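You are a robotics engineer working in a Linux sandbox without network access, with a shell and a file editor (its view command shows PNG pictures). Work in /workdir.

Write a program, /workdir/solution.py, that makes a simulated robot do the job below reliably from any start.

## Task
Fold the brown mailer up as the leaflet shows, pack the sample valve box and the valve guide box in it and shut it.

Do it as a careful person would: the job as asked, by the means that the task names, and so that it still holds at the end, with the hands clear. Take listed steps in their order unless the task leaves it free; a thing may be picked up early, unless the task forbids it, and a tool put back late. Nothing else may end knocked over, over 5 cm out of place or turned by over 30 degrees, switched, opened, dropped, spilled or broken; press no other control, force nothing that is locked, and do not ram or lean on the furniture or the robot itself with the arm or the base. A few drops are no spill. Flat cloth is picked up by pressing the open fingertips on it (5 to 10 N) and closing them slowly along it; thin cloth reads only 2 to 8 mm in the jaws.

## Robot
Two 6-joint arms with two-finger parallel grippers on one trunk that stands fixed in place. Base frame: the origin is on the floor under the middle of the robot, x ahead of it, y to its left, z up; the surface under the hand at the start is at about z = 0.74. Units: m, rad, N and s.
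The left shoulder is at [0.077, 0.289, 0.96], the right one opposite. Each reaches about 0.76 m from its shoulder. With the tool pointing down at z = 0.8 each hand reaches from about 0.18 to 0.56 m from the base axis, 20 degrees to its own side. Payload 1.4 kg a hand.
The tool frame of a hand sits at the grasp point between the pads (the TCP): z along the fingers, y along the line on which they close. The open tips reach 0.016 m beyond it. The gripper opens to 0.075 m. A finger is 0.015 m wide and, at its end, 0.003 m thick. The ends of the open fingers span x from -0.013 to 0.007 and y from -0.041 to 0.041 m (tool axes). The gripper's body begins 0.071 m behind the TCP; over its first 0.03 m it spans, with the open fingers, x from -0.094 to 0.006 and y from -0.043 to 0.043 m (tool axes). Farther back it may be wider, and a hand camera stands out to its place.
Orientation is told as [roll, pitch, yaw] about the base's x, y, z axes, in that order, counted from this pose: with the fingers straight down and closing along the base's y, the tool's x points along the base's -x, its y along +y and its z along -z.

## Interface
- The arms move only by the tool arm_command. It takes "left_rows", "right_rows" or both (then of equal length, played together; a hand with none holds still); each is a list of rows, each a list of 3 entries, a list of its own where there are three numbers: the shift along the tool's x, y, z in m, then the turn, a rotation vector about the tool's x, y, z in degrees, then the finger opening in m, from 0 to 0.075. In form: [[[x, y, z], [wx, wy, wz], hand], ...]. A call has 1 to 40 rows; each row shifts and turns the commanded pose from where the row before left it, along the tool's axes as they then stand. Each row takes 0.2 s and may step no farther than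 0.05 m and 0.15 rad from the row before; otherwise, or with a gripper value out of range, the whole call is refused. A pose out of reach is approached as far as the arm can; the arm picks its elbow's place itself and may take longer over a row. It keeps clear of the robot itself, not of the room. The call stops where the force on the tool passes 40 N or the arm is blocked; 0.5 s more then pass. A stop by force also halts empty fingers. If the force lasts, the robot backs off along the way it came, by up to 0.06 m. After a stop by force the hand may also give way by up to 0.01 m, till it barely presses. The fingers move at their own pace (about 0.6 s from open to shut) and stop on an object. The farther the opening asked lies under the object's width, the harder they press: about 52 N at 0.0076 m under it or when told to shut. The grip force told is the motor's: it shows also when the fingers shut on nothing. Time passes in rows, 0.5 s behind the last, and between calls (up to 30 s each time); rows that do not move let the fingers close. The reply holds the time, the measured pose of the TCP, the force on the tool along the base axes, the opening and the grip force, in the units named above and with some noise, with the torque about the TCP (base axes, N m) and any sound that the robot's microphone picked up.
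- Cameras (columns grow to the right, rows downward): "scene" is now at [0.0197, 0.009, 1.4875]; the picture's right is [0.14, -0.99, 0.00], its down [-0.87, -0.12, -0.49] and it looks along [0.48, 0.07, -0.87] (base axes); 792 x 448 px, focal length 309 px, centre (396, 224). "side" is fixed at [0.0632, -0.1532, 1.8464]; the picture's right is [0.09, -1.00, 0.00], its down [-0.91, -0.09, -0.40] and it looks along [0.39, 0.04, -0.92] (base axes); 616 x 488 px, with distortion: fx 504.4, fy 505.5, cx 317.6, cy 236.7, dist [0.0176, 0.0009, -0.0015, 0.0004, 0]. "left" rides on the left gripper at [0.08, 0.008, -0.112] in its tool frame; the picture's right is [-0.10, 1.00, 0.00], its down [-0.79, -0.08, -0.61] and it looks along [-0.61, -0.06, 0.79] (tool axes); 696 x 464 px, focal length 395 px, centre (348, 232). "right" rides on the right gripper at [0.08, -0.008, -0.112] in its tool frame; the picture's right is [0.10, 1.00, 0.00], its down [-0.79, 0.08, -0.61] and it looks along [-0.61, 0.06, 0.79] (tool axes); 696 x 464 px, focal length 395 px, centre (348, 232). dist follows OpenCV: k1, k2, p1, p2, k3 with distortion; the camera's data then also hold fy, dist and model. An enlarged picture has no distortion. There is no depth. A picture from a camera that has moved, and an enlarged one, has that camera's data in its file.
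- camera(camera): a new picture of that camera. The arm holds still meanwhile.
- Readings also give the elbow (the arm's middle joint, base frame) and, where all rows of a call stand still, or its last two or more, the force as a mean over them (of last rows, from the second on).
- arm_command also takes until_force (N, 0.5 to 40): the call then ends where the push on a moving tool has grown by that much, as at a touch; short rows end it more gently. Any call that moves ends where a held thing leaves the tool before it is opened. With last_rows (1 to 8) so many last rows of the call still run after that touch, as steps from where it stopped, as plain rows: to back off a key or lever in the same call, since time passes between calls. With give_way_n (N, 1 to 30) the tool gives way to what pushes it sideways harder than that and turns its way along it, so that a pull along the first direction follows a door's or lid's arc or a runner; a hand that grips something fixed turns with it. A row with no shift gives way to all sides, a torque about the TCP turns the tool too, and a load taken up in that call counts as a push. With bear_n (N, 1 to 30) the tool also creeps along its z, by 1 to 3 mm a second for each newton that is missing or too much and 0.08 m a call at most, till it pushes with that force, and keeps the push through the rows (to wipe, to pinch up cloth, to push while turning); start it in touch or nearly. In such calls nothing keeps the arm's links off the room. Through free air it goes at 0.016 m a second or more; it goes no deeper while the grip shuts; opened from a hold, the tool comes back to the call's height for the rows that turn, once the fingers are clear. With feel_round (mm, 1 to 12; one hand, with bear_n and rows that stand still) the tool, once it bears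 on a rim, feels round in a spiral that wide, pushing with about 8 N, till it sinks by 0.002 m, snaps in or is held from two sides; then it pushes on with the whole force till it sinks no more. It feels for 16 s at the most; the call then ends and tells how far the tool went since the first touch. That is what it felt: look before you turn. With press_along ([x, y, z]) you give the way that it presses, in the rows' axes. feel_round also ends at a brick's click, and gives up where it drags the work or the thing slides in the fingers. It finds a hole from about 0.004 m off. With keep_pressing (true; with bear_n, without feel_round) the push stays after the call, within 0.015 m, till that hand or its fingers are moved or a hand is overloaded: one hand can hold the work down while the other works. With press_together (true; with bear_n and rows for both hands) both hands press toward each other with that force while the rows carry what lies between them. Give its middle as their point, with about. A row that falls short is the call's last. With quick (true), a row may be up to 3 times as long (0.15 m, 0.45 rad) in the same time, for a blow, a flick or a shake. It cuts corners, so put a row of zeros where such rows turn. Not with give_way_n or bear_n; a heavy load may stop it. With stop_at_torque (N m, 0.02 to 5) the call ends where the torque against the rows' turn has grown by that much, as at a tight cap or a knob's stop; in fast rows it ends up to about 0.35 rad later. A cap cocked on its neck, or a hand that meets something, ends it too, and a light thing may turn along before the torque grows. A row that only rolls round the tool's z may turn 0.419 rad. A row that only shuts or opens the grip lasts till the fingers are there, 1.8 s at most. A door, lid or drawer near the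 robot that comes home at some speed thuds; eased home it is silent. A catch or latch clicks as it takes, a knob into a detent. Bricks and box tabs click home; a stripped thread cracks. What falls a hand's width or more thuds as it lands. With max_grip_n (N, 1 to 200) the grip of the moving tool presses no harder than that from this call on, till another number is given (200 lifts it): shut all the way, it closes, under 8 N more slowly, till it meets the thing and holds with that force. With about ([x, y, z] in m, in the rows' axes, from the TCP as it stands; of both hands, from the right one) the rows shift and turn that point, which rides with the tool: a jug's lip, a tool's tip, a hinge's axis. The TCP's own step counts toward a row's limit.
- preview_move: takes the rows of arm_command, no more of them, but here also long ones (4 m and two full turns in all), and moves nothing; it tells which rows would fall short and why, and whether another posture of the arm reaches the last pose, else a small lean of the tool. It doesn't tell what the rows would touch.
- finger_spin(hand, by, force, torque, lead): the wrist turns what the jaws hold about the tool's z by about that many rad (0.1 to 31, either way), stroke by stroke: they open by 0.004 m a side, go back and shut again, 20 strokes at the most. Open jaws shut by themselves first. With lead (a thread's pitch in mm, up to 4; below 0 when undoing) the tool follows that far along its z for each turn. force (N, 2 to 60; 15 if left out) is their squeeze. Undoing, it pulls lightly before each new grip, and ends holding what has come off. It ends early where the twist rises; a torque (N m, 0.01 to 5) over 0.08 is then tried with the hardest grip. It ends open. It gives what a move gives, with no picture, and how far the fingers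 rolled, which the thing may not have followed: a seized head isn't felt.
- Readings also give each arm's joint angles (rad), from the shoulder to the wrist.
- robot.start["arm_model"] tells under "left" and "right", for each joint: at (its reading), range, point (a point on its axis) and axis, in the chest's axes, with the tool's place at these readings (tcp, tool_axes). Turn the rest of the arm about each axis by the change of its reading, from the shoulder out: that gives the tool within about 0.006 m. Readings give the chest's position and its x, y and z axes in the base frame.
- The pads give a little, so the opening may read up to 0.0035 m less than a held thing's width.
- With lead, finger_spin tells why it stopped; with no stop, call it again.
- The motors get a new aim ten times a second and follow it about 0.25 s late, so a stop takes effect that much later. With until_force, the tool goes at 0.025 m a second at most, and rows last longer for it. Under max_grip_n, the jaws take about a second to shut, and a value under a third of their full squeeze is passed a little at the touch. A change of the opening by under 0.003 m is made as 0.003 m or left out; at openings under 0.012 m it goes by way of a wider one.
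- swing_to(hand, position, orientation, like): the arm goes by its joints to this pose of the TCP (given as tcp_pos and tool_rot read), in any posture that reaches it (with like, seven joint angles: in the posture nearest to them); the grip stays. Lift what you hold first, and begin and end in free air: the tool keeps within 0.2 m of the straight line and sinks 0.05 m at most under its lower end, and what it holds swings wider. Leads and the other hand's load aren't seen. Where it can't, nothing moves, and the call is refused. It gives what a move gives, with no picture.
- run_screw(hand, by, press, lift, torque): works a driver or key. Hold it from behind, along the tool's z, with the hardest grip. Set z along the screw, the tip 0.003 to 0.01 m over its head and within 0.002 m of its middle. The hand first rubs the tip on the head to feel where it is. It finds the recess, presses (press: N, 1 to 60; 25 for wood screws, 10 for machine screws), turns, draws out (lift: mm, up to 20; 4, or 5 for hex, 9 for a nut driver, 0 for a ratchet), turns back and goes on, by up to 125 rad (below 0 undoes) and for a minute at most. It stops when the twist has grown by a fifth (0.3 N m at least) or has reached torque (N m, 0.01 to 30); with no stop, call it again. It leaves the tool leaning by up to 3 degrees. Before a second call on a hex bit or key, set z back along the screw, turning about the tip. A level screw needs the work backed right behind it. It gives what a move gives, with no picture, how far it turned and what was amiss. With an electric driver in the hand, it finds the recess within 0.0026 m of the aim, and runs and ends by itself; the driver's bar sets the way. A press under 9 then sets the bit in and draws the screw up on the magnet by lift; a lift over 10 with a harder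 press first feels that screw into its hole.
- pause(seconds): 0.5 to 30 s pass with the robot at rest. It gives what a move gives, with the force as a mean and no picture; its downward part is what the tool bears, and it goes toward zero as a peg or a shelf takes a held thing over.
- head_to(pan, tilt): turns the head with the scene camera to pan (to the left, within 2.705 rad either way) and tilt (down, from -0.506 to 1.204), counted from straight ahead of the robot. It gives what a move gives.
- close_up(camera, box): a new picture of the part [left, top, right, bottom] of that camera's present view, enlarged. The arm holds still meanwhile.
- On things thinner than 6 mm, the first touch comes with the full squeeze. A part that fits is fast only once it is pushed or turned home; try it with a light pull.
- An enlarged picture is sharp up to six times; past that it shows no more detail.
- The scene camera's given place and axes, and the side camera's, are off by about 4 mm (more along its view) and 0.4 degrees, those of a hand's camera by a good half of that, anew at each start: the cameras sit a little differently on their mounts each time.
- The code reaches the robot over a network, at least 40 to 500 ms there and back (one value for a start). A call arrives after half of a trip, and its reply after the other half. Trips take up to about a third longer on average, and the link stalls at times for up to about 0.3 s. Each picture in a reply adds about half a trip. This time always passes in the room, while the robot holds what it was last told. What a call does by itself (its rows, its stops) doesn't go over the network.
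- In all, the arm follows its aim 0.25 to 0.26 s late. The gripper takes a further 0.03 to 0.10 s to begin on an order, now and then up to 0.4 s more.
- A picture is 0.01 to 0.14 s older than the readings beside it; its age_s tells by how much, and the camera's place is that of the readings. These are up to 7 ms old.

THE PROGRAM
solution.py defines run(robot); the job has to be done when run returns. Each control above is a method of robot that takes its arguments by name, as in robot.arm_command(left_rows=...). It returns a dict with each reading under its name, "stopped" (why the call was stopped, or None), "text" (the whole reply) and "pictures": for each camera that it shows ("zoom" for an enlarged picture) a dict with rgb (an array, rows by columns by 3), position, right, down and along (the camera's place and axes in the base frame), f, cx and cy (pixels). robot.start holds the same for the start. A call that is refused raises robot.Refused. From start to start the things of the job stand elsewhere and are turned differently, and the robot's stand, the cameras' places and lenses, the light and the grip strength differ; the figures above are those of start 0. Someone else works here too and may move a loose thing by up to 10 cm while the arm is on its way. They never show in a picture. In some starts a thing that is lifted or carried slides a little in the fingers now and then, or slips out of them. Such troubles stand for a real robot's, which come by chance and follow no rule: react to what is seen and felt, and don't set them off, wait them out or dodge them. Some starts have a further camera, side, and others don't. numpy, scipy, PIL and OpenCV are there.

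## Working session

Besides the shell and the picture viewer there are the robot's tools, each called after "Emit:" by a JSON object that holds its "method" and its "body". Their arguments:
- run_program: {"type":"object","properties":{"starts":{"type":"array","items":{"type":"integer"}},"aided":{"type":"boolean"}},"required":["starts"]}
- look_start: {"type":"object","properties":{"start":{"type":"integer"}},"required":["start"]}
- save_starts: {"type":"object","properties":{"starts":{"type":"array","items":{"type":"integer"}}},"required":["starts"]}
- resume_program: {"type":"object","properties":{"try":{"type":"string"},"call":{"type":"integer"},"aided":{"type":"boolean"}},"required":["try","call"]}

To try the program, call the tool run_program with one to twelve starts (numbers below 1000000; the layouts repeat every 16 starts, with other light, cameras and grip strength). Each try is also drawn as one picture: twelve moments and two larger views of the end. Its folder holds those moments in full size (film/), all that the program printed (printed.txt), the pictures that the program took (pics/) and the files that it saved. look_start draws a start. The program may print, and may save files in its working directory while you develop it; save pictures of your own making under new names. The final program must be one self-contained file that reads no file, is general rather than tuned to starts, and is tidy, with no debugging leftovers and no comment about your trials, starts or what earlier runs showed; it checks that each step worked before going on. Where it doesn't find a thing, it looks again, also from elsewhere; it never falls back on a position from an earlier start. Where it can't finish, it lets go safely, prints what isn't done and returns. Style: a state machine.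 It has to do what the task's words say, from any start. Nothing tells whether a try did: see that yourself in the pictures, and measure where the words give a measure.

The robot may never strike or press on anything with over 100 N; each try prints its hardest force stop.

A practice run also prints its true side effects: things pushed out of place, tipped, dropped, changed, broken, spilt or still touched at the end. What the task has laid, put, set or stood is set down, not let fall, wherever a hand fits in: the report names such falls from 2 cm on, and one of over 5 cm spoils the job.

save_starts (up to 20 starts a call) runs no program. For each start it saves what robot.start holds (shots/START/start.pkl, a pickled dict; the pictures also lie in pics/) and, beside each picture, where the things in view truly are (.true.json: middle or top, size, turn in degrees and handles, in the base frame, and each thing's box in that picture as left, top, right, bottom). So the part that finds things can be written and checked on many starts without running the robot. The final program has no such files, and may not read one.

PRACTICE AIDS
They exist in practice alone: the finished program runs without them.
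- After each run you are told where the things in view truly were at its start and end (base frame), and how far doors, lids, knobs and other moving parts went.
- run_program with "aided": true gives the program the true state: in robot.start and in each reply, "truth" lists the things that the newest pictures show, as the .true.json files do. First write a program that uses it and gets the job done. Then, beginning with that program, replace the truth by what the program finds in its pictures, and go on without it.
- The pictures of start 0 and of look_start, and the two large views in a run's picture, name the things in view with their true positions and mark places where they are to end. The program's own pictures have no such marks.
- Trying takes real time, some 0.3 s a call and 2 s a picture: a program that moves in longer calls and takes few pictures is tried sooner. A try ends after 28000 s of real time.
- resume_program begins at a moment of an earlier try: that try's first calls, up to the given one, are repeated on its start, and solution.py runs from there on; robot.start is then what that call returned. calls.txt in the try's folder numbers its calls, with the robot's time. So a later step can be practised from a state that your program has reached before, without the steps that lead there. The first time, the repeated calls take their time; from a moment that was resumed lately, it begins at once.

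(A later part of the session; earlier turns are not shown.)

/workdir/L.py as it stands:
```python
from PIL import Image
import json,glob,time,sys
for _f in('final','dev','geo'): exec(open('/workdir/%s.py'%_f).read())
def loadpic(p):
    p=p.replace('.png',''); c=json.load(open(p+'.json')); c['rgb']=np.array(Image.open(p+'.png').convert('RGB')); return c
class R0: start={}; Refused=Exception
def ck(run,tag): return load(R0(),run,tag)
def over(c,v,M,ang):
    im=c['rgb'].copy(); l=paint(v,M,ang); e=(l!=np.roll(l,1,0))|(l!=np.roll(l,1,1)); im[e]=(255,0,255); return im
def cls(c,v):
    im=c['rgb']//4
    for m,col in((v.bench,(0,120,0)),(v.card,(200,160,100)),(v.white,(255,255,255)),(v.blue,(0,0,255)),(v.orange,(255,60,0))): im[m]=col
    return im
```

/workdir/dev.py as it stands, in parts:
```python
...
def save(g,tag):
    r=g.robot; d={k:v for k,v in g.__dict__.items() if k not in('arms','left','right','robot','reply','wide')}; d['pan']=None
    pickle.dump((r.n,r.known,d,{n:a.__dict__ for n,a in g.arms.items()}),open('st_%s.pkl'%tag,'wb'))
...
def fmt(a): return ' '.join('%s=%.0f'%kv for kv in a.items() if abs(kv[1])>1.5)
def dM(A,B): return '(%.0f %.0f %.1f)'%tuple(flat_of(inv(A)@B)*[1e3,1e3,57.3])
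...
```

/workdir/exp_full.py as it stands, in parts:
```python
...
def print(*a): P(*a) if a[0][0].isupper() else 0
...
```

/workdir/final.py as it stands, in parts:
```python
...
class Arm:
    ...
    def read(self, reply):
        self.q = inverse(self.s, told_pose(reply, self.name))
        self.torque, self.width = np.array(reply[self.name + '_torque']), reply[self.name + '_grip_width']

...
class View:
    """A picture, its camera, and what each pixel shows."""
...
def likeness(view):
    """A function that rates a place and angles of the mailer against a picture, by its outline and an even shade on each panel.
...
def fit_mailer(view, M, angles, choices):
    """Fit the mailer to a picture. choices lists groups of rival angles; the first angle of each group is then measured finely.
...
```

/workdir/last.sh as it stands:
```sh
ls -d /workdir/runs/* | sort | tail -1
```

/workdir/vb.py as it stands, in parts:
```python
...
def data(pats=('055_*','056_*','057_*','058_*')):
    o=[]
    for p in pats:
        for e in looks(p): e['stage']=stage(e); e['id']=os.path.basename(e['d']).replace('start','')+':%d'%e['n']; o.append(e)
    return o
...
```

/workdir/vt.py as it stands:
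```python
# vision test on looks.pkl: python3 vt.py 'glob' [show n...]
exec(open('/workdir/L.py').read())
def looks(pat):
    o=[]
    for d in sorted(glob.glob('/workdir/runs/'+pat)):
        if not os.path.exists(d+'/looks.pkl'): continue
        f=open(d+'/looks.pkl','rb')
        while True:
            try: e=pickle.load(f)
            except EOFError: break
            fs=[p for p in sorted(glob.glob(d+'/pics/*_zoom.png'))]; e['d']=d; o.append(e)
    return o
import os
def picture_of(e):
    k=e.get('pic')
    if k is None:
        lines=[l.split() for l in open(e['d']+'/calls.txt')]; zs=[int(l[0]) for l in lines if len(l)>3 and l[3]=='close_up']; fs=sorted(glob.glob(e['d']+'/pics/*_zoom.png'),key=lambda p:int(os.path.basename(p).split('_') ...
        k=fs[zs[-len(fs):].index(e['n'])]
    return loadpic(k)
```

Emit:
{"method": "run_program", "body": {"starts": [1,4,0,2,6,8], "aided": true}}

```text
start 1: the program ran to its end; ended at 1297 s after 542 calls; force stops 1, the hardest at 40 N; side effects: none; picture: runs/059_start1/film.png
truly, at the start (base frame, m): brown mailer middle [0.476, 0.066, 0.741], turned -39.0 degrees; sample valve box middle [0.257, 0.328, 0.757], turned 30.0 degrees; brown mailer inside top [0.478, 0.069, 0.743], turned -39.0 degrees; valve guide box middle [0.419, -0.259, 0.75], turned 136.0 degrees; brown mailer left inner wall middle [0.325, 0.188, 0.741], turned to 0.0 degrees (shut 90.0, open 0.0); brown mailer left wall top middle [0.352, 0.167, 0.741], turned to 0.0 degrees (shut 90.0, open 0.0); brown mailer left outer wall middle [0.379, 0.145, 0.741], turned to -0.0 degrees (shut 90.0, open 0.0); brown mailer left front ear middle [0.332, 0.071, 0.741], turned to -0.0 degrees (shut 90.0, open 0.0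); brown mailer left back ear middle [0.441, 0.205, 0.741], turned to 0.0 degrees (shut 90.0, open 0.0); brown mailer front wall middle [0.42, -0.002, 0.741], turned to 0.0 degrees (shut 90.0, open 0.0); brown mailer back wall middle [0.531, 0.134, 0.741], turned to -0.0 degrees (shut 90.0, open 0.0); brown mailer left lid wing middle [0.505, 0.267, 0.741], turned to 0.0 degrees (shut 90.0, open 0.0); brown mailer right front ear middle [0.51, -0.074, 0.741], turned to -0.0 degrees (shut 90.0, open 0.0); brown mailer lid middle [0.586, 0.201, 0.741], turned to -0.0 degrees (shut 90.0, open 0.0); brown mailer right outer wall middle [0.572, -0.014, 0.741], turned to -0.0 degrees (shut 90.0, open 0.0); brown mailer right back ear middle [0.619, 0.06, 0.741], turned to 0.0 degrees (shut 90.0, open 0.0)
truly, at the end (base frame, m): brown mailer middle [0.376, 0.014, 0.741], turned -89.0 degrees; sample valve box middle [0.356, 0.002, 0.76], turned 91.0 degrees; brown mailer inside top [0.38, 0.014, 0.743], turned -89.0 degrees; valve guide box middle [0.401, -0.006, 0.753], turned -89.0 degrees; leaflet middle [0.697, -0.39, 0.873], turned -103.0 degrees; brown mailer left wall top middle [0.374, 0.104, 0.805], turned to 90.4 degrees (shut 90.0, open 0.0)
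truly, parts that move: brown mailer left inner wall turns from 90 (shut) to 0 (open) degrees: 0 at the start, 0 to 106 on the way, 89 at the end; brown mailer left wall top turns from 90 (shut) to 0 (open) degrees: 0 at the start, 0 to 90.5 on the way, 90.4 at the end; brown mailer left outer wall turns from 90 (shut) to 0 (open) degrees: -0 at the start, -0 to 90.4 on the way, 89.6 at the end; brown mailer left front ear turns from 90 (shut) to 0 (open) degrees: -0 at the start, -0.2 to 155.6 on the way, 89.5 at the end; brown mailer left back ear turns from 90 (shut) to 0 (open) degrees: 0 at the start, -19 to 145.6 on the way, 89.5 at the end; brown mailer front wall turns from 90 (shut) to 0 (open) degrees: 0 at the start, 0 to 129.9 on the way, 89.2 at the end; brown mailer back wall turns from 90 (shut) to 0 (open) degrees: -0 at the start, -0 to 144.6 on the way, 91.2 at the end; brown mailer left lid wing turns from 90 (shut) to 0 (open) degrees: 0 at the start, 0 to 153.5 on the way, 91.7 at the end

start 4: the program ran to its end; ended at 1172 s after 547 calls; force stops 0; side effects: none; picture: runs/059_start4/film.png
truly, at the start (base frame, m): brown mailer middle [0.426, -0.085, 0.741], turned -56.0 degrees; sample valve box middle [0.669, 0.147, 0.757], turned 160.0 degrees; brown mailer inside top [0.43, -0.083, 0.743], turned -56.0 degrees; valve guide box middle [0.477, -0.324, 0.75], turned -16.0 degrees; brown mailer right front ear middle [0.419, -0.229, 0.741], turned to -0.0 degrees (shut 90.0, open 0.0); brown mailer left inner wall middle [0.318, 0.076, 0.741], turned to 0.0 degrees (shut 90.0, open 0.0)
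truly, at the end (base frame, m): brown mailer middle [0.373, 0.012, 0.741], turned -90.0 degrees; sample valve box middle [0.354, 0.001, 0.76], turned 90.0 degrees; brown mailer inside top [0.377, 0.012, 0.743], turned -90.0 degrees; valve guide box middle [0.401, -0.013, 0.753], turned 89.0 degrees
truly, parts that move: brown mailer right front ear turns from 90 (shut) to 0 (open) degrees: -0 at the start, -20.7 to 148.6 on the way, 89.5 at the end; brown mailer left inner wall turns from 90 (shut) to 0 (open) degrees: 0 at the start, 0 to 107.9 on the way, 89.7 at the end; brown mailer right inner wall turns from 90 (shut) to 0 (open) degrees: 0 at the start, 0 to 101.7 on the way, 89 at the end; brown mailer front wall turns from 90 (shut) to 0 (open) degrees: 0 at the start, 0 to 143.9 on the way, 89.2 at the end; brown mailer left front ear turns from 90 (shut) to 0 (open) degrees: -0 at the start, -20.7 to 147.9 on the way, 89.5 at the end; brown mailer left outer wall turns from 90 (shut) to 0 (open) degrees: -0 at the start, -0.1 to 90.4 on the way, 89.6 at the end; brown mailer back wall turns from 90 (shut) to 0 (open) degrees: -0 at the start, -0 to 144.7 on the way, 91.2 at the end; brown mailer left wall top turns from 90 (shut) to 0 (open) degrees: 0 at the start, 0 to 90.5 on the way, 89.7 at the end

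start 0: the program ran to its end; ended at 1305 s after 566 calls; force stops 0; side effects: none; picture: runs/059_start0/film.png
truly, at the start (base frame, m): brown mailer middle [0.468, -0.064, 0.741], turned -82.0 degrees; sample valve box middle [0.404, 0.295, 0.757], turned 165.0 degrees; brown mailer inside top [0.472, -0.064, 0.743], turned -82.0 degrees; valve guide box middle [0.571, -0.332, 0.75], turned -49.0 degrees; brown mailer left front ear middle [0.366, 0.037, 0.741], turned to -0.0 degrees (shut 90.0, open 0.0); brown mailer left inner wall middle [0.44, 0.128, 0.741], turned to 0.0 degrees (shut 90.0, open 0.0); brown mailer left wall top middle [0.445, 0.094, 0.741], turned to 0.0 degrees (shut 90.0, open 0.0); brown mailer left outer wall middle [0.45, 0.06, 0.741], turned to -0.0 degrees (shut 90.0, open 0.0); brown mailer front wall middle [0.382, -0.077, 0.741], turned to 0.0 degrees (shut 90.0, open 0.0); brown mailer right front ear middle [0.399, -0.19, 0.741], turned to -0.0 degrees (shut 90.0, open 0.0); brown mailer left back ear middle [0.537, 0.062, 0.741], turned to 0.0 degrees (shut 90.0, open 0.0); brown mailer right outer wall middle [0.487, -0.188, 0.741], turned to -0.0 degrees (shut 90.0, open 0.0); brown mailer right wall top middle [0.492, -0.222, 0.741], turned to 0.0 degrees (shut 90.0, open 0.0); brown mailer right inner wall middle [0.497, -0.256, 0.741], turned to 0.0 degrees (shut 90.0, open 0.0); brown mailer back wall middle [0.556, -0.051, 0.741], turned to -0.0 degrees (shut 90.0, open 0.0); brown mailer right back ear middle [0.571, -0.165, 0.741], turned to 0.0 degrees (shut 90.0, open 0.0)
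truly, at the end (base frame, m): brown mailer middle [0.445, -0.013, 0.741], turned -109.0 degrees; sample valve box middle [0.418, -0.018, 0.76], turned 73.0 degrees; brown mailer inside top [0.449, -0.015, 0.743], turned -109.0 degrees; valve guide box middle [0.463, -0.041, 0.753], turned 70.0 degrees
truly, parts that move: brown mailer left front ear turns from 90 (shut) to 0 (open) degrees: -0 at the start, -22.5 to 152.9 on the way, 89.5 at the end; brown mailer left inner wall turns from 90 (shut) to 0 (open) degrees: 0 at the start, 0 to 101.3 on the way, 90.3 at the end; brown mailer left wall top turns from 90 (shut) to 0 (open) degrees: 0 at the start, 0 to 90 on the way, 89 at the end; brown mailer left outer wall turns from 90 (shut) to 0 (open) degrees: -0 at the start, -0.1 to 90.4 on the way, 89.6 at the end; brown mailer front wall turns from 90 (shut) to 0 (open) degrees: 0 at the start, 0 to 144.6 on the way, 89.5 at the end; brown mailer right front ear turns from 90 (shut) to 0 (open) degrees: -0 at the start, -22.5 to 151.7 on the way, 89.5 at the end; brown mailer left back ear turns from 90 (shut) to 0 (open) degrees: 0 at the start, -18.2 to 145.7 on the way, 89.5 at the end; brown mailer right outer wall turns from 90 (shut) to 0 (open) degrees: -0 at the start, -0 to 90.4 on the way, 89.6 at the end

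start 2: the program ran to its end; ended at 1227 s after 555 calls; force stops 0; side effects: none; picture: runs/059_start2/film.png
truly, at the start (base frame, m): brown mailer middle [0.381, 0.063, 0.741], turned -63.0 degrees; sample valve box middle [0.395, 0.394, 0.757], turned 124.0 degrees; brown mailer inside top [0.385, 0.065, 0.743], turned -63.0 degrees; valve guide box middle [0.493, -0.234, 0.75], turned 101.0 degrees; brown mailer left wall top middle [0.309, 0.205, 0.741], turned to 0.0 degrees (shut 90.0, open 0.0); brown mailer left outer wall middle [0.325, 0.174, 0.741], turned to -0.0 degrees (shut 90.0, open 0.0); brown mailer left inner wall middle [0.293, 0.236, 0.741], turned to 0.0 degrees (shut 90.0, open 0.0); brown mailer left front ear middle [0.252, 0.126, 0.741], turned to -0.0 degrees (shut 90.0, open 0.0); brown mailer right front ear middle [0.356, -0.079, 0.741], turned to -0.0 degrees (shut 90.0, open 0.0); brown mailer front wall middle [0.303, 0.023, 0.741], turned to 0.0 degrees (shut 90.0, open 0.0); brown mailer left back ear middle [0.406, 0.204, 0.741], turned to 0.0 degrees (shut 90.0, open 0.0); brown mailer right outer wall middle [0.438, -0.049, 0.741], turned to -0.0 degrees (shut 90.0, open 0.0); brown mailer right wall top middle [0.454, -0.08, 0.741], turned to 0.0 degrees (shut 90.0, open 0.0); brown mailer back wall middle [0.46, 0.103, 0.741], turned to -0.0 degrees (shut 90.0, open 0.0); brown mailer right inner wall middle [0.469, -0.11, 0.741], turned to 0.0 degrees (shut 90.0, open 0.0); brown mailer left lid wing middle [0.489, 0.236, 0.741], turned to 0.0 degrees (shut 90.0, open 0.0)
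truly, at the end (base frame, m): brown mailer middle [0.372, 0.007, 0.741], turned -89.0 degrees; sample valve box middle [0.353, -0.004, 0.76], turned 90.0 degrees; valve guide box middle [0.401, -0.016, 0.753], turned -91.0 degrees
truly, parts that move: brown mailer left wall top turns from 90 (shut) to 0 (open) degrees: 0 at the start, 0 to 90.8 on the way, 90.7 at the end; brown mailer left outer wall turns from 90 (shut) to 0 (open) degrees: -0 at the start, -2 to 90.4 on the way, 89.6 at the end; brown mailer left inner wall turns from 90 (shut) to 0 (open) degrees: 0 at the start, 0 to 105.5 on the way, 88.7 at the end; brown mailer left front ear turns from 90 (shut) to 0 (open) degrees: -0 at the start, -24.2 to 147.4 on the way, 89.5 at the end; brown mailer right front ear turns from 90 (shut) to 0 (open) degrees: -0 at the start, -24.2 to 149.8 on the way, 89.5 at the end; brown mailer front wall turns from 90 (shut) to 0 (open) degrees: 0 at the start, 0 to 145.2 on the way, 89.2 at the end; brown mailer left back ear turns from 90 (shut) to 0 (open) degrees: 0 at the start, -17.7 to 154.2 on the way, 89.5 at the end; brown mailer right outer wall turns from 90 (shut) to 0 (open) degrees: -0 at the start, -0 to 90.4 on the way, 89.6 at the end

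start 6: the program ran to its end; ended at 1427 s after 566 calls; force stops 1, the hardest at 40 N; side effects: none; picture: runs/059_start6/film.png
truly, at the start (base frame, m): brown mailer middle [0.441, 0.103, 0.741], turned -87.0 degrees; sample valve box middle [0.578, 0.282, 0.757], turned -176.0 degrees; brown mailer inside top [0.445, 0.103, 0.743], turned -87.0 degrees; valve guide box middle [0.533, -0.206, 0.75], turned 33.0 degrees; brown mailer left inner wall middle [0.431, 0.297, 0.741], turned to 0.0 degrees (shut 90.0, open 0.0); brown mailer left wall top middle [0.433, 0.263, 0.741], turned to 0.0 degrees (shut 90.0, open 0.0); brown mailer left front ear middle [0.349, 0.213, 0.741], turned to -0.0 degrees (shut 90.0, open 0.0); brown mailer left outer wall middle [0.435, 0.228, 0.741], turned to -0.0 degrees (shut 90.0, open 0.0); brown mailer right inner wall middle [0.452, -0.091, 0.741], turned to 0.0 degrees (shut 90.0, open 0.0)
truly, at the end (base frame, m): brown mailer middle [0.372, 0.008, 0.741], turned -89.0 degrees; sample valve box middle [0.353, 0.0, 0.76], turned -89.0 degrees; brown mailer inside top [0.376, 0.008, 0.743], turned -89.0 degrees; valve guide box middle [0.4, -0.013, 0.753], turned 90.0 degrees; brown mailer left wall top middle [0.371, 0.098, 0.805], turned to 89.2 degrees (shut 90.0, open 0.0)
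truly, parts that move: brown mailer left inner wall turns from 90 (shut) to 0 (open) degrees: 0 at the start, 0 to 100.7 on the way, 90.2 at the end; brown mailer left wall top turns from 90 (shut) to 0 (open) degrees: 0 at the start, 0 to 90.1 on the way, 89.2 at the end; brown mailer left front ear turns from 90 (shut) to 0 (open) degrees: -0 at the start, -0 to 153.9 on the way, 89.5 at the end; brown mailer left outer wall turns from 90 (shut) to 0 (open) degrees: -0 at the start, -0.1 to 90.4 on the way, 89.6 at the end; brown mailer right inner wall turns from 90 (shut) to 0 (open) degrees: 0 at the start, 0 to 104.8 on the way, 90.4 at the end; brown mailer left back ear turns from 90 (shut) to 0 (open) degrees: 0 at the start, -16.7 to 143.8 on the way, 89.5 at the end; brown mailer front wall turns from 90 (shut) to 0 (open) degrees: 0 at the start, 0 to 127.9 on the way, 89.2 at the end; brown mailer right front ear turns from 90 (shut) to 0 (open) degrees: -0 at the start, -0 to 153 on the way, 89.5 at the end

start 8: the program ran to its end; ended at 1171 s after 557 calls; force stops 0; side effects: none; picture: runs/059_start8/film.png
truly, at the start (base frame, m): brown mailer middle [0.345, 0.128, 0.741], turned 149.0 degrees; sample valve box middle [0.356, 0.435, 0.757], turned -161.0 degrees; brown mailer inside top [0.343, 0.124, 0.743], turned 149.0 degrees; valve guide box middle [0.296, -0.176, 0.75], turned -48.0 degrees; brown mailer lid middle [0.256, -0.022, 0.741], turned to -0.0 degrees (shut 90.0, open 0.0); brown mailer back wall middle [0.3, 0.052, 0.741], turned to -0.0 degrees (shut 90.0, open 0.0); brown mailer right front ear middle [0.291, 0.261, 0.741], turned to -0.0 degrees (shut 90.0, open 0.0); brown mailer left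 lid wing middle [0.346, -0.076, 0.741], turned to 0.0 degrees (shut 90.0, open 0.0); brown mailer tuck flap middle [0.214, -0.093, 0.741], turned to -0.0 degrees (shut 90.0, open 0.0); brown mailer right lid wing middle [0.165, 0.031, 0.741], turned to 0.0 degrees (shut 90.0, open 0.0); brown mailer left back ear middle [0.4, -0.005, 0.741], turned to 0.0 degrees (shut 90.0, open 0.0); brown mailer right back ear middle [0.202, 0.112, 0.741], turned to 0.0 degrees (shut 90.0, open 0.0); brown mailer front wall middle [0.39, 0.203, 0.741], turned to 0.0 degrees (shut 90.0, open 0.0); brown mailer right outer wall middle [0.238, 0.192, 0.741], turned to -0.0 degrees (shut 90.0, open 0.0); brown mailer right wall top middle [0.208, 0.21, 0.741], turned to 0.0 degrees (shut 90.0, open 0.0); brown mailer left outer wall middle [0.453, 0.064, 0.741], turned to -0.0 degrees (shut 90.0, open 0.0)
truly, at the end (base frame, m): brown mailer middle [0.361, 0.014, 0.741], turned -90.0 degrees; sample valve box middle [0.342, 0.008, 0.76], turned 91.0 degrees; brown mailer inside top [0.365, 0.014, 0.743], turned -90.0 degrees; valve guide box middle [0.389, -0.006, 0.753], turned 90.0 degrees; brown mailer left wall top middle [0.36, 0.104, 0.805], turned to 89.6 degrees (shut 90.0, open 0.0); brown mailer left front ear middle [0.328, 0.103, 0.772], turned to 89.5 degrees (shut 90.0, open 0.0)
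truly, parts that move: brown mailer lid turns from 90 (shut) to 0 (open) degrees: -0 at the start, -3.1 to 91.2 on the way, 91.2 at the end; brown mailer back wall turns from 90 (shut) to 0 (open) degrees: -0 at the start, -0 to 144.7 on the way, 91.2 at the end; brown mailer right front ear turns from 90 (shut) to 0 (open) degrees: -0 at the start, -23.4 to 151.4 on the way, 89.5 at the end; brown mailer left lid wing turns from 90 (shut) to 0 (open) degrees: 0 at the start, 0 to 152 on the way, 90.7 at the end; brown mailer tuck flap turns from 90 (shut) to 0 (open) degrees: -0 at the start, -0 to 128.4 on the way, 88.4 at the end; brown mailer right lid wing turns from 90 (shut) to 0 (open) degrees: 0 at the start, 0 to 166.5 on the way, 99.5 at the end; brown mailer left back ear turns from 90 (shut) to 0 (open) degrees: 0 at the start, -19.3 to 141.8 on the way, 89.5 at the end; brown mailer right back ear turns from 90 (shut) to 0 (open) degrees: 0 at the start, -19.3 to 151.1 on the way, 89.5 at the end
```

```bash
cd /workdir; cat > sm.sh <<'E'
# sh sm.sh RUN : the unusual lines of each try
for d in runs/$1_*; do echo "== $d"; grep -v -E "left the tool|heard click|leaflet" $d/out.txt | awk '/^   vis/ {n=split($0,a,/[() ]+/); if (n<=6 && a[3]^2+a[4]^2<6) next} /^[0-9]+ / {k=$0; sub(/^[0-9]+ /,"",k); sub(/:.*/,"",k); if (k!=last && !bad && k !~ /^shut/) {last=k; next}; last=k; bad=0} /BROKE/ {bad=1} {print}' | cut -c1-${2:-190}; done
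E
sh sm.sh 059
```

```text
== runs/059_start0
104 bring the mailer within reac:  (350 32 -7) t220
116 bring the mailer within reac:  (348 26 -4) t250
204 crease the front wall: F=17 (349 31 -4) t431
   box sample (1 -10 -177.3) at [ 0.364 -0.013  0.76 ]
   vis (0 0 -0.4) L=36 T=12
526 shut the lid: L=44 (379 2 -91) t1248
   approach shut 0.17
   vis (-0 3 0.2) L=33 T=22
546 shut the lid: L=32 (433 -8 -104) t1285
   approach shut 0.23
  BROKE 562 the mailer is no longer where it was seen shut<approach
560 shut the lid: L=38 (443 -12 -108) t1305
Not done: shut the lid
== runs/059_start1
105 bring the mailer within reac:  (356 30 -3) t241
  ~ 202 raise_wall stopped in row 17 (left hand) the force on the tool passed its limit at 40 N (the readings
  BROKE 202 a move was cut short: stopped in row 17 (left hand): the force on the tool passed its limit at 40 N (the readings are from after t raise_front<raise_wall<move<follow
190 raise the front wall: F=71 (358 82 0) t442
   approach pinch<turn_tray 0.10
   box sample (1 -12 -176.9) at [0.359 0.001 0.76 ]
   vis (-1 5 0.1) 
   vis (-1 -3 0.4) 
515 shut the lid: L=91 T=88 (365 8 -90) t1296
The mailer is folded, packed and shut.
== runs/059_start2
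102 bring the mailer within reac:  (346 29 -4) t213
188 crease the front wall: F=21 (346 39 -4) t391
  BROKE 388 the valve guide box is no longer where it was seen load<pack<carry<take_box
382 pack the valve guide box:  (382 6 -91) t890
   box valve  (0 -5 179.8) at [ 0.312 -0.5    0.75 ]
392 pack the valve guide box:  (382 6 -91) t918
414 pack the valve guide box:  (382 6 -91) t969
   box sample (0 -12 -178.5) at [ 0.357 -0.005  0.76 ]
532 shut the lid: L=91 T=88 (377 8 -89) t1226
The mailer is folded, packed and shut.
== runs/059_start4
105 bring the mailer within reac:  (351 24 -3) t205
192 crease the front wall:  (351 27 -3) t370
209 crease the front wall: F=20 (353 32 -3) t403
   box sample (0 -10 179.6) at [0.361 0.001 0.76 ]
527 shut the lid: L=91 T=88 rW=93 (376 7 -90) t1171
The mailer is folded, packed and shut.
== runs/059_start6
100 bring the mailer within reac:  (345 39 -7) t239
113 bring the mailer within reac:  (348 28 -3) t274
  ~ 214 raise_wall stopped in row 17 (left hand) the force on the tool passed its limit at 40 N (the readings
  BROKE 214 a move was cut short: stopped in row 17 (left hand): the force on the tool passed its limit at 40 N (the readings are from after t raise_front<raise_wall<move<follow
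202 raise the front wall: F=70 (354 83 -1) t488
   box sample (-0 10 1.1) at [ 0.38  -0.001  0.76 ]
   vis (-0 5 0.3) 
   approach pinch<turn_tray 0.24
  BROKE 522 the mailer is no longer where it was seen place<turn_tray<pinch<approach
   vis (-0 5 0.2) 
519 bring the mailer within reac:  (395 8 -91) t1312
   approach pinch<turn_tray 0.21
  BROKE 529 the mailer is no longer where it was seen place<turn_tray<pinch<approach
   vis (-0 4 0.3) 
526 bring the mailer within reac:  (394 8 -91) t1338
   approach pinch<turn_tray 0.19
533 bring the mailer within reac:  (369 8 -91) t1377
   vis (-0 -3 -0.2) 
544 shut the lid: L=91 T=88 (358 10 -89) t1426
The mailer is folded, packed and shut.
== runs/059_start8
108 bring the mailer within reac:  (381 2 28) t206
120 bring the mailer within reac:  (357 12 8) t233
133 bring the mailer within reac:  (352 19 2) t264
   approach pinch<hold_front 0.06
   box sample (-0 -10 179.6) at [0.356 0.007 0.76 ]
532 shut the lid: L=91 T=88 (361 15 -89) t1171
The mailer is folded, packed and shut.
```

```bash
cd /workdir; python3 lv.py 059_0 485 546 L,T,lW,rW,B,F l | cut -c1-170; echo; python3 lv.py 059_4 527 546 L,T,lW,rW,B,F l | cut -c1-170
```

```text
485 push_ro L(-63,55,126) e1,-2,-1 F-2,2,2 w2.5/32 L=0 T=76 lW=1 rW=126 B=90 F=89 M 0,0,0 
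486 push_ro L(-63,55,126) e1,-2,-1 F0,3,2 w2.5/31 L=0 T=76 lW=1 rW=140 B=90 F=89 M 1,0,1 
487 push_ro L(-63,55,126) e1,-2,-1 F-1,1,2 w2.5/32 L=0 T=76 lW=0 rW=152 B=90 F=89 M 1,0,1 
488 push_ro L(-63,55,126) e1,-2,-1 F-1,1,1 w2.5/31 L=0 T=76 lW=0 rW=161 B=90 F=89 M 1,0,1 
489 push_ro L(-63,55,126) e1,-2,-1 F-2,1,2 w2.5/32 L=0 T=76 lW=0 rW=163 B=90 F=89 M 1,0,1 
490 push_ro L(-63,55,126) e1,-2,-1 F-2,1,1 w2.5/32 L=0 T=76 lW=0 rW=164 B=90 F=89 M 1,0,1 
491 push_ro L(-63,55,126) e1,-2,-1 F-2,1,1 w2.5/32 L=0 T=76 lW=0 rW=98 B=90 F=89 M 1,0,1 
493 let_go L(-63,55,126) e1,-2,-1 F0,0,0 w30.5/0 L=0 T=76 lW=0 rW=98 B=90 F=89 M 1,0,1 
494 let_go L(-145,57,167) e1,1,2 F1,-1,0 w30.5/0 L=0 T=76 lW=0 rW=98 B=90 F=89 M 1,0,1 
500 pinch<h L=0 T=76 lW=0 rW=98 B=90 F=89 M 1,0,1 
501 pinch<h L=0 T=76 lW=0 rW=98 B=90 F=89 M 1,0,1 
502 pinch<h L=0 T=76 lW=0 rW=98 B=90 F=89 M 1,1,1 
503 hold_fr L=0 T=76 lW=0 rW=98 B=90 F=89 M 1,1,1 
505 push_ro L(-124,68,110) e1,-1,-2 F-1,1,-1 w0.0/36 L=0 T=76 lW=0 rW=98 B=90 F=89 M 1,1,1 
506 push_ro L(-124,49,108) e1,-6,-3 F0,0,1 w0.0/36 L=0 T=76 lW=12 rW=98 B=91 F=90 M 1,1,1 
507 push_ro L(-119,40,110) e-1,3,0 F-2,4,0 w0.0/36 L=0 T=76 lW=22 rW=98 B=91 F=90 M 1,1,1 ^1
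508 push_ro L(-114,34,111) e-2,4,1 F-2,4,-1 w0.0/36 L=0 T=76 lW=32 rW=98 B=91 F=90 M 1,1,1 ^1
509 push_ro L(-108,28,110) e-1,3,0 F-2,2,1 w0.0/36 L=0 T=76 lW=45 rW=98 B=91 F=90 M 1,1,1 ^1
510 push_ro L(-100,21,110) e0,0,0 F-2,3,-1 w0.0/36 L=0 T=76 lW=66 rW=98 B=91 F=90 M 1,1,1 
511 push_ro L(-87,14,109) e1,-2,-1 F-1,2,0 w0.0/36 L=2 T=76 lW=88 rW=98 B=91 F=90 M 1,1,1 
512 push_ro L(-75,13,110) e1,-3,0 F-1,1,-1 w0.0/36 L=0 T=76 lW=103 rW=98 B=91 F=90 M 1,1,1 
513 push_ro L(-62,16,111) e1,-2,1 F-1,0,1 w0.0/36 L=-0 T=76 lW=119 rW=98 B=91 F=90 M 1,1,1 
514 push_ro L(-52,22,112) e2,-2,2 F-1,-1,-3 w0.0/36 L=-2 T=76 lW=131 rW=98 B=91 F=90 M 1,1,1 
515 push_ro L(-44,31,114) e1,-1,3 F-1,0,2 w0.0/36 L=-3 T=76 lW=146 rW=98 B=91 F=90 M 1,1,1 
516 push_ro L(-43,36,111) e-1,-2,0 F-2,-1,0 w0.0/36 L=-3 T=76 lW=152 rW=98 B=91 F=90 M 1,1,1 
517 push_ro L(-43,35,110) e-1,-2,-1 F-2,-1,2 w0.0/36 L=-3 T=76 lW=151 rW=98 B=91 F=90 M 1,1,1 
518 push_ro L(-43,35,110) e-1,-2,-1 F-1,-2,1 w0.0/36 L=-3 T=76 lW=151 rW=98 B=91 F=90 M 1,1,1 
519 push_ro L(-42,35,110) e-1,-2,-1 F-2,-2,0 w0.0/36 L=-3 T=76 lW=152 rW=98 B=91 F=90 M 2,1,1 
520 push_ro L(-148,3,138) e1,-1,-1 F1,0,-3 w0.0/36 L=-3 T=76 lW=91 rW=98 B=89 F=90 M 2,1,1 
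522 let_go L=-1 T=76 lW=91 rW=98 B=89 F=90 M 2,1,1 
523 let_go L=-1 T=76 lW=91 rW=98 B=89 F=90 M 2,1,1 
529 shut L(-12,45,180) e0,0,0 F1,3,2 w45.4/0 L=-1 T=84 lW=91 rW=98 B=89 F=90 M 2,1,1 
530 shut L(-12,37,163) e-1,-3,-2 F-1,0,2 w45.4/0 L=3 T=105 lW=91 rW=98 B=90 F=90 M 2,1,1 
531 shut L(-13,27,151) e-1,-8,-4 F2,2,4 w40.0/1 L=7 T=116 lW=91 rW=98 B=90 F=90 M 2,1,1 
532 shut L(-14,7,144) e-2,-8,-1 F1,0,3 w39.5/1 L=20 T=111 lW=91 rW=98 B=91 F=90 M 2,3,1 
533 shut L(-13,-3,132) e-2,-3,1 F1,2,5 w39.8/2 L=29 T=116 lW=91 rW=98 B=91 F=90 M 2,3,1 
534 shut L(-14,-16,117) e-2,-4,-1 F1,1,3 w39.8/1 L=43 T=115 lW=91 rW=98 B=91 F=90 M 2,3,1 
535 shut L(-16,-27,101) e-4,-9,-6 F1,1,2 w37.5/2 L=58 T=107 lW=91 rW=98 B=91 F=90 M 2,6,0 
536 shut L(-15,-30,93) e-3,-8,-5 F0,0,3 w37.0/0 L=64 T=107 lW=91 rW=98 B=91 F=90 M 2,6,0 
537 shut L(-14,-29,90) e-2,-3,1 F-1,-1,7 w37.8/2 L=64 T=112 lW=91 rW=98 B=91 F=90 M 2,6,0 
538 shut L(-13,-29,91) e-1,2,1 F-3,-2,2 w42.6/0 L=64 T=105 lW=91 rW=98 B=91 F=90 M 2,7,0 
539 shut L(-12,-33,96) e-1,7,1 F-2,-2,1 w58.5/0 L=62 T=105 lW=91 rW=98 B=91 F=90 M 2,6,0 
540 shut L(-10,-39,96) e1,12,3 F-2,0,3 w69.4/0 L=64 T=105 lW=91 rW=98 B=91 F=90 M 2,5,0 
541 shut L(-10,-40,92) e1,17,11 F-1,0,6 w72.5/0 L=64 T=105 lW=91 rW=98 B=91 F=90 M 2,5,0 
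542 shut L(-10,-41,87) e2,18,19 F0,1,15 w72.5/0 L=64 T=105 lW=91 rW=98 B=91 F=90 M 2,5,0 
543 shut L(-10,-41,86) e1,18,19 F-3,1,15 w72.5/0 L=64 T=105 lW=91 rW=99 B=91 F=90 M 2,5,0 
544 shut L(-15,-51,127) e-4,8,0 F0,0,-2 w72.5/0 L=44 T=76 lW=91 rW=98 B=91 F=90 M -2,-5,4 

530 shut L(-13,45,180) e-1,-1,-1 F0,3,2 w45.8/0 L=0 T=84 lW=91 rW=97 B=89 F=90 M 0,0,0 
531 shut L(-13,36,161) e-1,-3,-4 F2,3,3 w45.8/0 L=4 T=108 lW=91 rW=97 B=90 F=90 M 0,0,0 
532 shut L(-14,26,151) e-2,-9,-4 F1,3,3 w40.0/1 L=8 T=116 lW=91 rW=97 B=90 F=90 M 0,0,0 
533 shut L(-14,11,141) e-2,-5,-4 F0,1,4 w37.4/0 L=19 T=120 lW=91 rW=93 B=91 F=90 M 0,1,0 
534 shut L(-13,2,130) e-2,2,-2 F1,2,4 w38.1/2 L=27 T=125 lW=91 rW=93 B=91 F=90 M 0,1,0 
535 shut L(-13,-11,116) e-2,1,-1 F1,2,5 w38.4/3 L=40 T=125 lW=91 rW=93 B=91 F=90 M 0,1,0 
536 shut L(-13,-19,105) e-1,-1,-2 F0,1,4 w38.1/2 L=50 T=124 lW=91 rW=93 B=91 F=90 M 0,1,0 
537 shut L(-14,-24,94) e-3,-3,-4 F0,-1,5 w38.1/3 L=59 T=122 lW=91 rW=93 B=91 F=90 M 0,1,0 
538 shut L(-14,-28,87) e-2,-2,-2 F0,-1,3 w38.1/2 L=65 T=120 lW=91 rW=93 B=91 F=90 M 0,1,0 
539 shut L(-13,-30,87) e-1,1,-3 F-1,-1,3 w42.6/2 L=66 T=110 lW=91 rW=93 B=91 F=90 M 0,2,0 
540 shut L(-13,-35,92) e-1,5,-2 F-1,-1,1 w58.9/0 L=64 T=105 lW=91 rW=93 B=91 F=90 M 0,1,0 
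541 shut L(-12,-42,91) e0,10,-2 F0,-1,2 w69.1/0 L=68 T=104 lW=91 rW=93 B=91 F=90 M 0,1,0 
542 shut L(-13,-54,75) e-2,3,-6 F1,2,2 w74.6/0 L=83 T=96 lW=91 rW=93 B=91 F=90 M -2,-6,2 
543 shut L(-15,-59,62) e-4,1,-5 F0,2,9 w74.6/0 L=91 T=88 lW=91 rW=93 B=91 F=89 M -2,-6,2 
544 shut L(-15,-60,62) e-4,1,-5 F-1,3,7 w74.9/0 L=91 T=88 lW=91 rW=93 B=91 F=89 M -2,-6,2 
545 shut L(-14,-58,123) e-2,2,-4 F-1,0,0 w74.6/0 L=91 T=88 lW=91 rW=93 B=91 F=89 M -2,-6,2 
```

```bash
cd /workdir; python3 lv.py 059_0 545 566 L,T,lW,rW,B,F l | cut -c1-170; echo; python3 lv.py 059_1 190 204 F lr | cut -c1-190;  python3 lv.py 059_6 207 216 F lr | cut -c1-190; python3 lv.py 059_4 226 240 F lr | cut -c1-190
```

```text
549 shut L(-13,-43,77) e-1,2,2 F-2,-2,2 w52.4/0 L=64 T=86 lW=91 rW=98 B=91 F=90 M 0,0,0 
550 shut L(-11,-44,75) e1,1,0 F-1,-1,2 w52.4/0 L=64 T=88 lW=91 rW=98 B=91 F=90 M 0,0,0 
551 shut L(-17,-38,78) e-6,-11,-11 F0,-2,0 w39.2/0 L=58 T=92 lW=91 rW=98 B=91 F=90 M 0,4,-2 
552 shut L(-17,-39,82) e-5,-8,-8 F-1,-3,1 w42.3/0 L=56 T=92 lW=91 rW=98 B=91 F=90 M 0,4,-2 
553 shut L(-18,-49,88) e-6,-8,-6 F-2,-2,1 w58.0/0 L=46 T=92 lW=91 rW=98 B=91 F=90 M -1,7,-3 
554 shut L(-19,-60,86) e-7,-8,-7 F-1,-2,0 w68.9/0 L=43 T=87 lW=91 rW=98 B=91 F=90 M -1,8,-3 
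555 shut L(-24,-70,68) e-12,-12,-13 F1,1,-1 w74.8/0 L=42 T=84 lW=91 rW=98 B=91 F=90 M -1,9,-4 
556 shut L(-39,-90,45) e-26,-28,-22 F0,1,0 w74.8/0 L=38 T=76 lW=91 rW=98 B=91 F=90 M -1,9,-4 
557 shut L(-39,-91,45) e-27,-29,-22 F1,1,1 w74.8/0 L=38 T=76 lW=91 rW=98 B=91 F=90 M -1,9,-4 
558 shut L(-15,-60,127) e-3,0,0 F2,1,-1 w74.8/0 L=32 T=76 lW=91 rW=98 B=91 F=90 M -1,9,-4 
563 withdra L(-23,-48,127) e0,0,1 F-1,0,1 w61.6/0 L=40 T=82 lW=91 rW=98 B=91 F=90 M -2,28,-12 
564 withdra L(-48,-73,195) e-1,0,0 F1,-1,-1 w61.6/0 L=38 T=76 lW=91 rW=98 B=91 F=90 M -2,28,-12 

193 press<p L(-3,13,9) e-3,1,-1 F0,1,0 w69.5/0 F=17 M 0,0,0 
194 press<p L(-3,14,9) e-3,1,-1 F-2,0,0 w69.5/0 F=17 M 0,0,0 
195 press<p L(1,13,10) e1,1,0 F-2,0,0 w69.5/0 F=17 M 0,0,0 
196 press<p L(0,14,3) e0,2,0 F2,0,18 w69.1/0 F=17 M 0,0,0 
198 press<w L(0,14,3) e0,2,0 F3,-1,18 w69.5/0 R(34,-143,8) e-1,1,-1 F-2,-1,1 w0.0/39 F=17 M 0,0,0 
199 press<w L(0,14,3) e0,2,0 F2,0,18 w69.5/0 R(34,-144,8) e-1,0,-1 F0,0,-1 w0.0/39 F=17 M 0,0,0 
200 press<w L(0,14,3) e0,2,0 F3,-1,18 w69.5/0 R(34,-145,2) e-1,0,0 F0,2,1 w0.0/39 F=17 M 0,0,0 
201 wedge<r L(0,14,3) e0,2,0 F2,-4,18 w69.5/0 R(36,-104,2) e1,0,0 F-2,0,2 w0.0/39 F=17 M 0,0,0 
202 raise_w L(5,6,10) e5,-5,7 F0,0,0 w69.5/0 R(33,-28,33) e-2,-13,13 F1,-2,2 w0.0/39 F=130 M -1,6,1 
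203 withdra L(5,9,8) e-1,3,-2 F1,0,2 w74.5/0 R(33,-28,33) e1,-1,0 F1,-2,2 w0.0/39 F=129 M -1,6,1 
204 withdra L(-1,56,64) e-5,5,-6 F0,0,0 w74.5/0 R(33,-27,33) e1,-1,0 F1,-2,3 w0.0/39 F=126 M -1,8,2 
207 press<p L(2,11,11) e2,-1,1 F-1,0,1 w69.9/0 F=17 M 0,0,0 
208 press<p L(-3,15,3) e-2,2,0 F0,1,20 w69.9/0 F=17 M 0,-1,0 
210 press<w L(-3,13,3) e-3,1,0 F2,1,21 w69.9/0 R(32,-146,8) e-3,-1,-1 F-2,0,1 w0.0/41 F=17 M 0,-1,0 
211 press<w L(-3,13,3) e-3,1,0 F1,0,20 w69.9/0 R(36,-144,9) e1,0,0 F0,0,1 w0.0/40 F=17 M 0,-1,0 
212 press<w L(-3,13,3) e-3,1,0 F0,1,19 w69.9/0 R(35,-145,2) e0,0,0 F1,0,1 w0.0/40 F=17 M 0,-1,0 
213 wedge<r L(-3,13,3) e-3,1,0 F0,0,20 w69.9/0 R(37,-106,2) e2,-1,0 F0,-2,1 w0.0/40 F=17 M 0,-1,0 
214 raise_w L(3,7,10) e3,-5,7 F1,1,0 w69.9/0 R(33,-28,33) e-1,-14,12 F0,-1,4 w0.0/40 F=128 M 0,7,1 
215 withdra L(4,10,8) e1,3,-1 F0,0,2 w75.1/0 R(33,-28,33) e1,-1,0 F2,-1,2 w0.0/41 F=128 M 0,7,1 
216 withdra L(-3,55,66) e-6,4,-5 F1,0,-1 w75.1/0 R(36,-30,30) e3,-2,-2 F0,0,0 w0.0/41 F=73 M 0,39,2 
227 press<p L(-1,11,12) e-1,-1,2 F0,1,0 w70.1/0 F=20 M 0,0,0 
228 press<p L(-2,12,9) e-2,0,-1 F0,0,2 w70.1/0 F=20 M 0,0,0 
229 press<p L(1,12,9) e1,0,-1 F0,0,-1 w70.1/0 F=20 M 0,0,0 
230 press<p L(-3,14,4) e-2,2,1 F1,-1,20 w69.8/0 F=20 M 0,0,0 
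232 press<w L(-4,15,3) e-4,3,0 F1,1,21 w69.8/0 R(32,-146,7) e-3,-1,-2 F-2,0,1 w0.0/37 F=20 M 0,0,0 
233 press<w L(-4,15,3) e-4,3,0 F0,0,21 w69.8/0 R(38,-144,9) e3,0,0 F1,0,-1 w0.0/36 F=20 M 0,0,0 
234 press<w L(-4,15,3) e-4,3,0 F1,0,21 w69.8/0 R(34,-145,10) e-1,-1,1 F1,0,-1 w0.0/37 F=20 M 0,0,0 
235 press<w L(-4,15,3) e-4,3,0 F2,0,20 w69.8/0 R(34,-146,2) e-1,-1,0 F0,0,2 w0.0/36 F=20 M 0,0,0 
236 wedge<r L(-4,15,3) e-4,3,0 F1,0,21 w69.8/0 R(37,-109,2) e2,-4,0 F-1,-4,4 w0.0/36 F=20 M 0,0,0 
237 raise_w L(-4,15,3) e-4,3,0 F1,-2,21 w69.8/0 R(34,-27,27) e-1,-12,7 F-3,-10,11 w0.0/37 F=141 M 0,0,0 
238 raise_w L(-4,15,3) e-4,3,0 F1,1,23 w69.8/0 R(34,-26,26) e-1,-11,5 F-2,-9,9 w0.0/37 F=144 M 0,0,0 
239 raise_w L(-4,15,3) e-4,3,0 F0,1,21 w69.8/0 R(34,-119,99) e-1,-2,-1 F0,0,0 w0.0/37 F=86 M 0,0,0 
```

```bash
cd /workdir; cat > /tmp/q.py <<'E'
exec(open('/workdir/vb.py').read())
D=data(('059_start0','059_start6','059_start1')); ims=[]
for e in D:
    if (e['id'][:5]=='059_0' and e['stage']=='shut') or (e['id'][:5]=='059_6' and e['stage']=='lid' and e['n']>515 and len(ims)<10) or (e['id'][:5]=='059_1' and e['stage']=='shut'):
        c=picture_of(e); v=View(c,e['mounting']); M,an,bad=fit_mailer(v,*e['prior'],e['choices']); r=likeness(v); ta={**an,**{k:x for k,x in e['angles'].items() if k in an}}
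        print(e['id'],fmt({k:an[k] for k in('L','T','lW','rW','B')}),'|',fmt({k:ta[k] for k in('L','T','lW','rW','B')}),dM(e['M'],M),r(M,an),r(e['M'],ta))
        ims+=[cv2.resize(x,(400,int(400*x.shape[0]/x.shape[1])))[:300] for x in (over(c,v,M,an),over(c,v,e['M'],ta))]
ims=[np.pad(x,((0,300-len(x)),(0,0),(0,0))) for x in ims[:10]]
Image.fromarray(np.vstack([np.hstack(ims[0::2]),np.hstack(ims[1::2])])).save('/tmp/a.png')
E
python3 /tmp/q.py
```

```text
059_0:546 L=80 T=89 lW=91 rW=99 B=89 | L=44 T=76 lW=91 rW=98 B=91 (0 0 -0.4) (np.float64(-3367.949268441388), np.float64(0.024320562596146802)) (np.float64(-4303.03268514894), np.float64(0.012105340268112226))
059_0:560 L=65 T=98 lW=91 rW=99 B=89 | L=32 T=76 lW=91 rW=98 B=91 (-0 3 0.2) (np.float64(-5130.0917579241595), np.float64(0.07261669081780517)) (np.float64(-4562.5610284041995), np.float64(0.06841235177663939))
059_0:566 L=41 T=88 lW=91 rW=99 B=89 | L=38 T=76 lW=91 rW=98 B=91 (-0 0 0.6) (np.float64(-4769.849480826307), np.float64(0.01750024373598518)) (np.float64(-4729.172437849193), np.float64(0.016305937408599005))
059_6:519 L=3 T=72 lW=92 rW=97 B=89 | T=76 lW=91 rW=96 B=89 (-0 5 0.3) (np.float64(-33484.90290305809), np.float64(0.03203166100722177)) (np.float64(-34590.914654899796), np.float64(0.017791381701659573))
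059_6:526 L=3 T=73 lW=92 rW=97 B=89 | T=76 lW=91 rW=96 B=89 (-0 5 0.2) (np.float64(-33545.46912875159), np.float64(0.027473326867119303)) (np.float64(-34245.36673480178), np.float64(0.01637972841901067))
059_1:542 L=94 T=90 lW=93 rW=99 B=89 | L=91 T=88 lW=92 rW=97 B=91 (-1 -3 0.4) (np.float64(-19782.378149626107), np.float64(0.010466255349132968)) (np.float64(-20033.9393523827), np.float64(0.008300823207933043))
```

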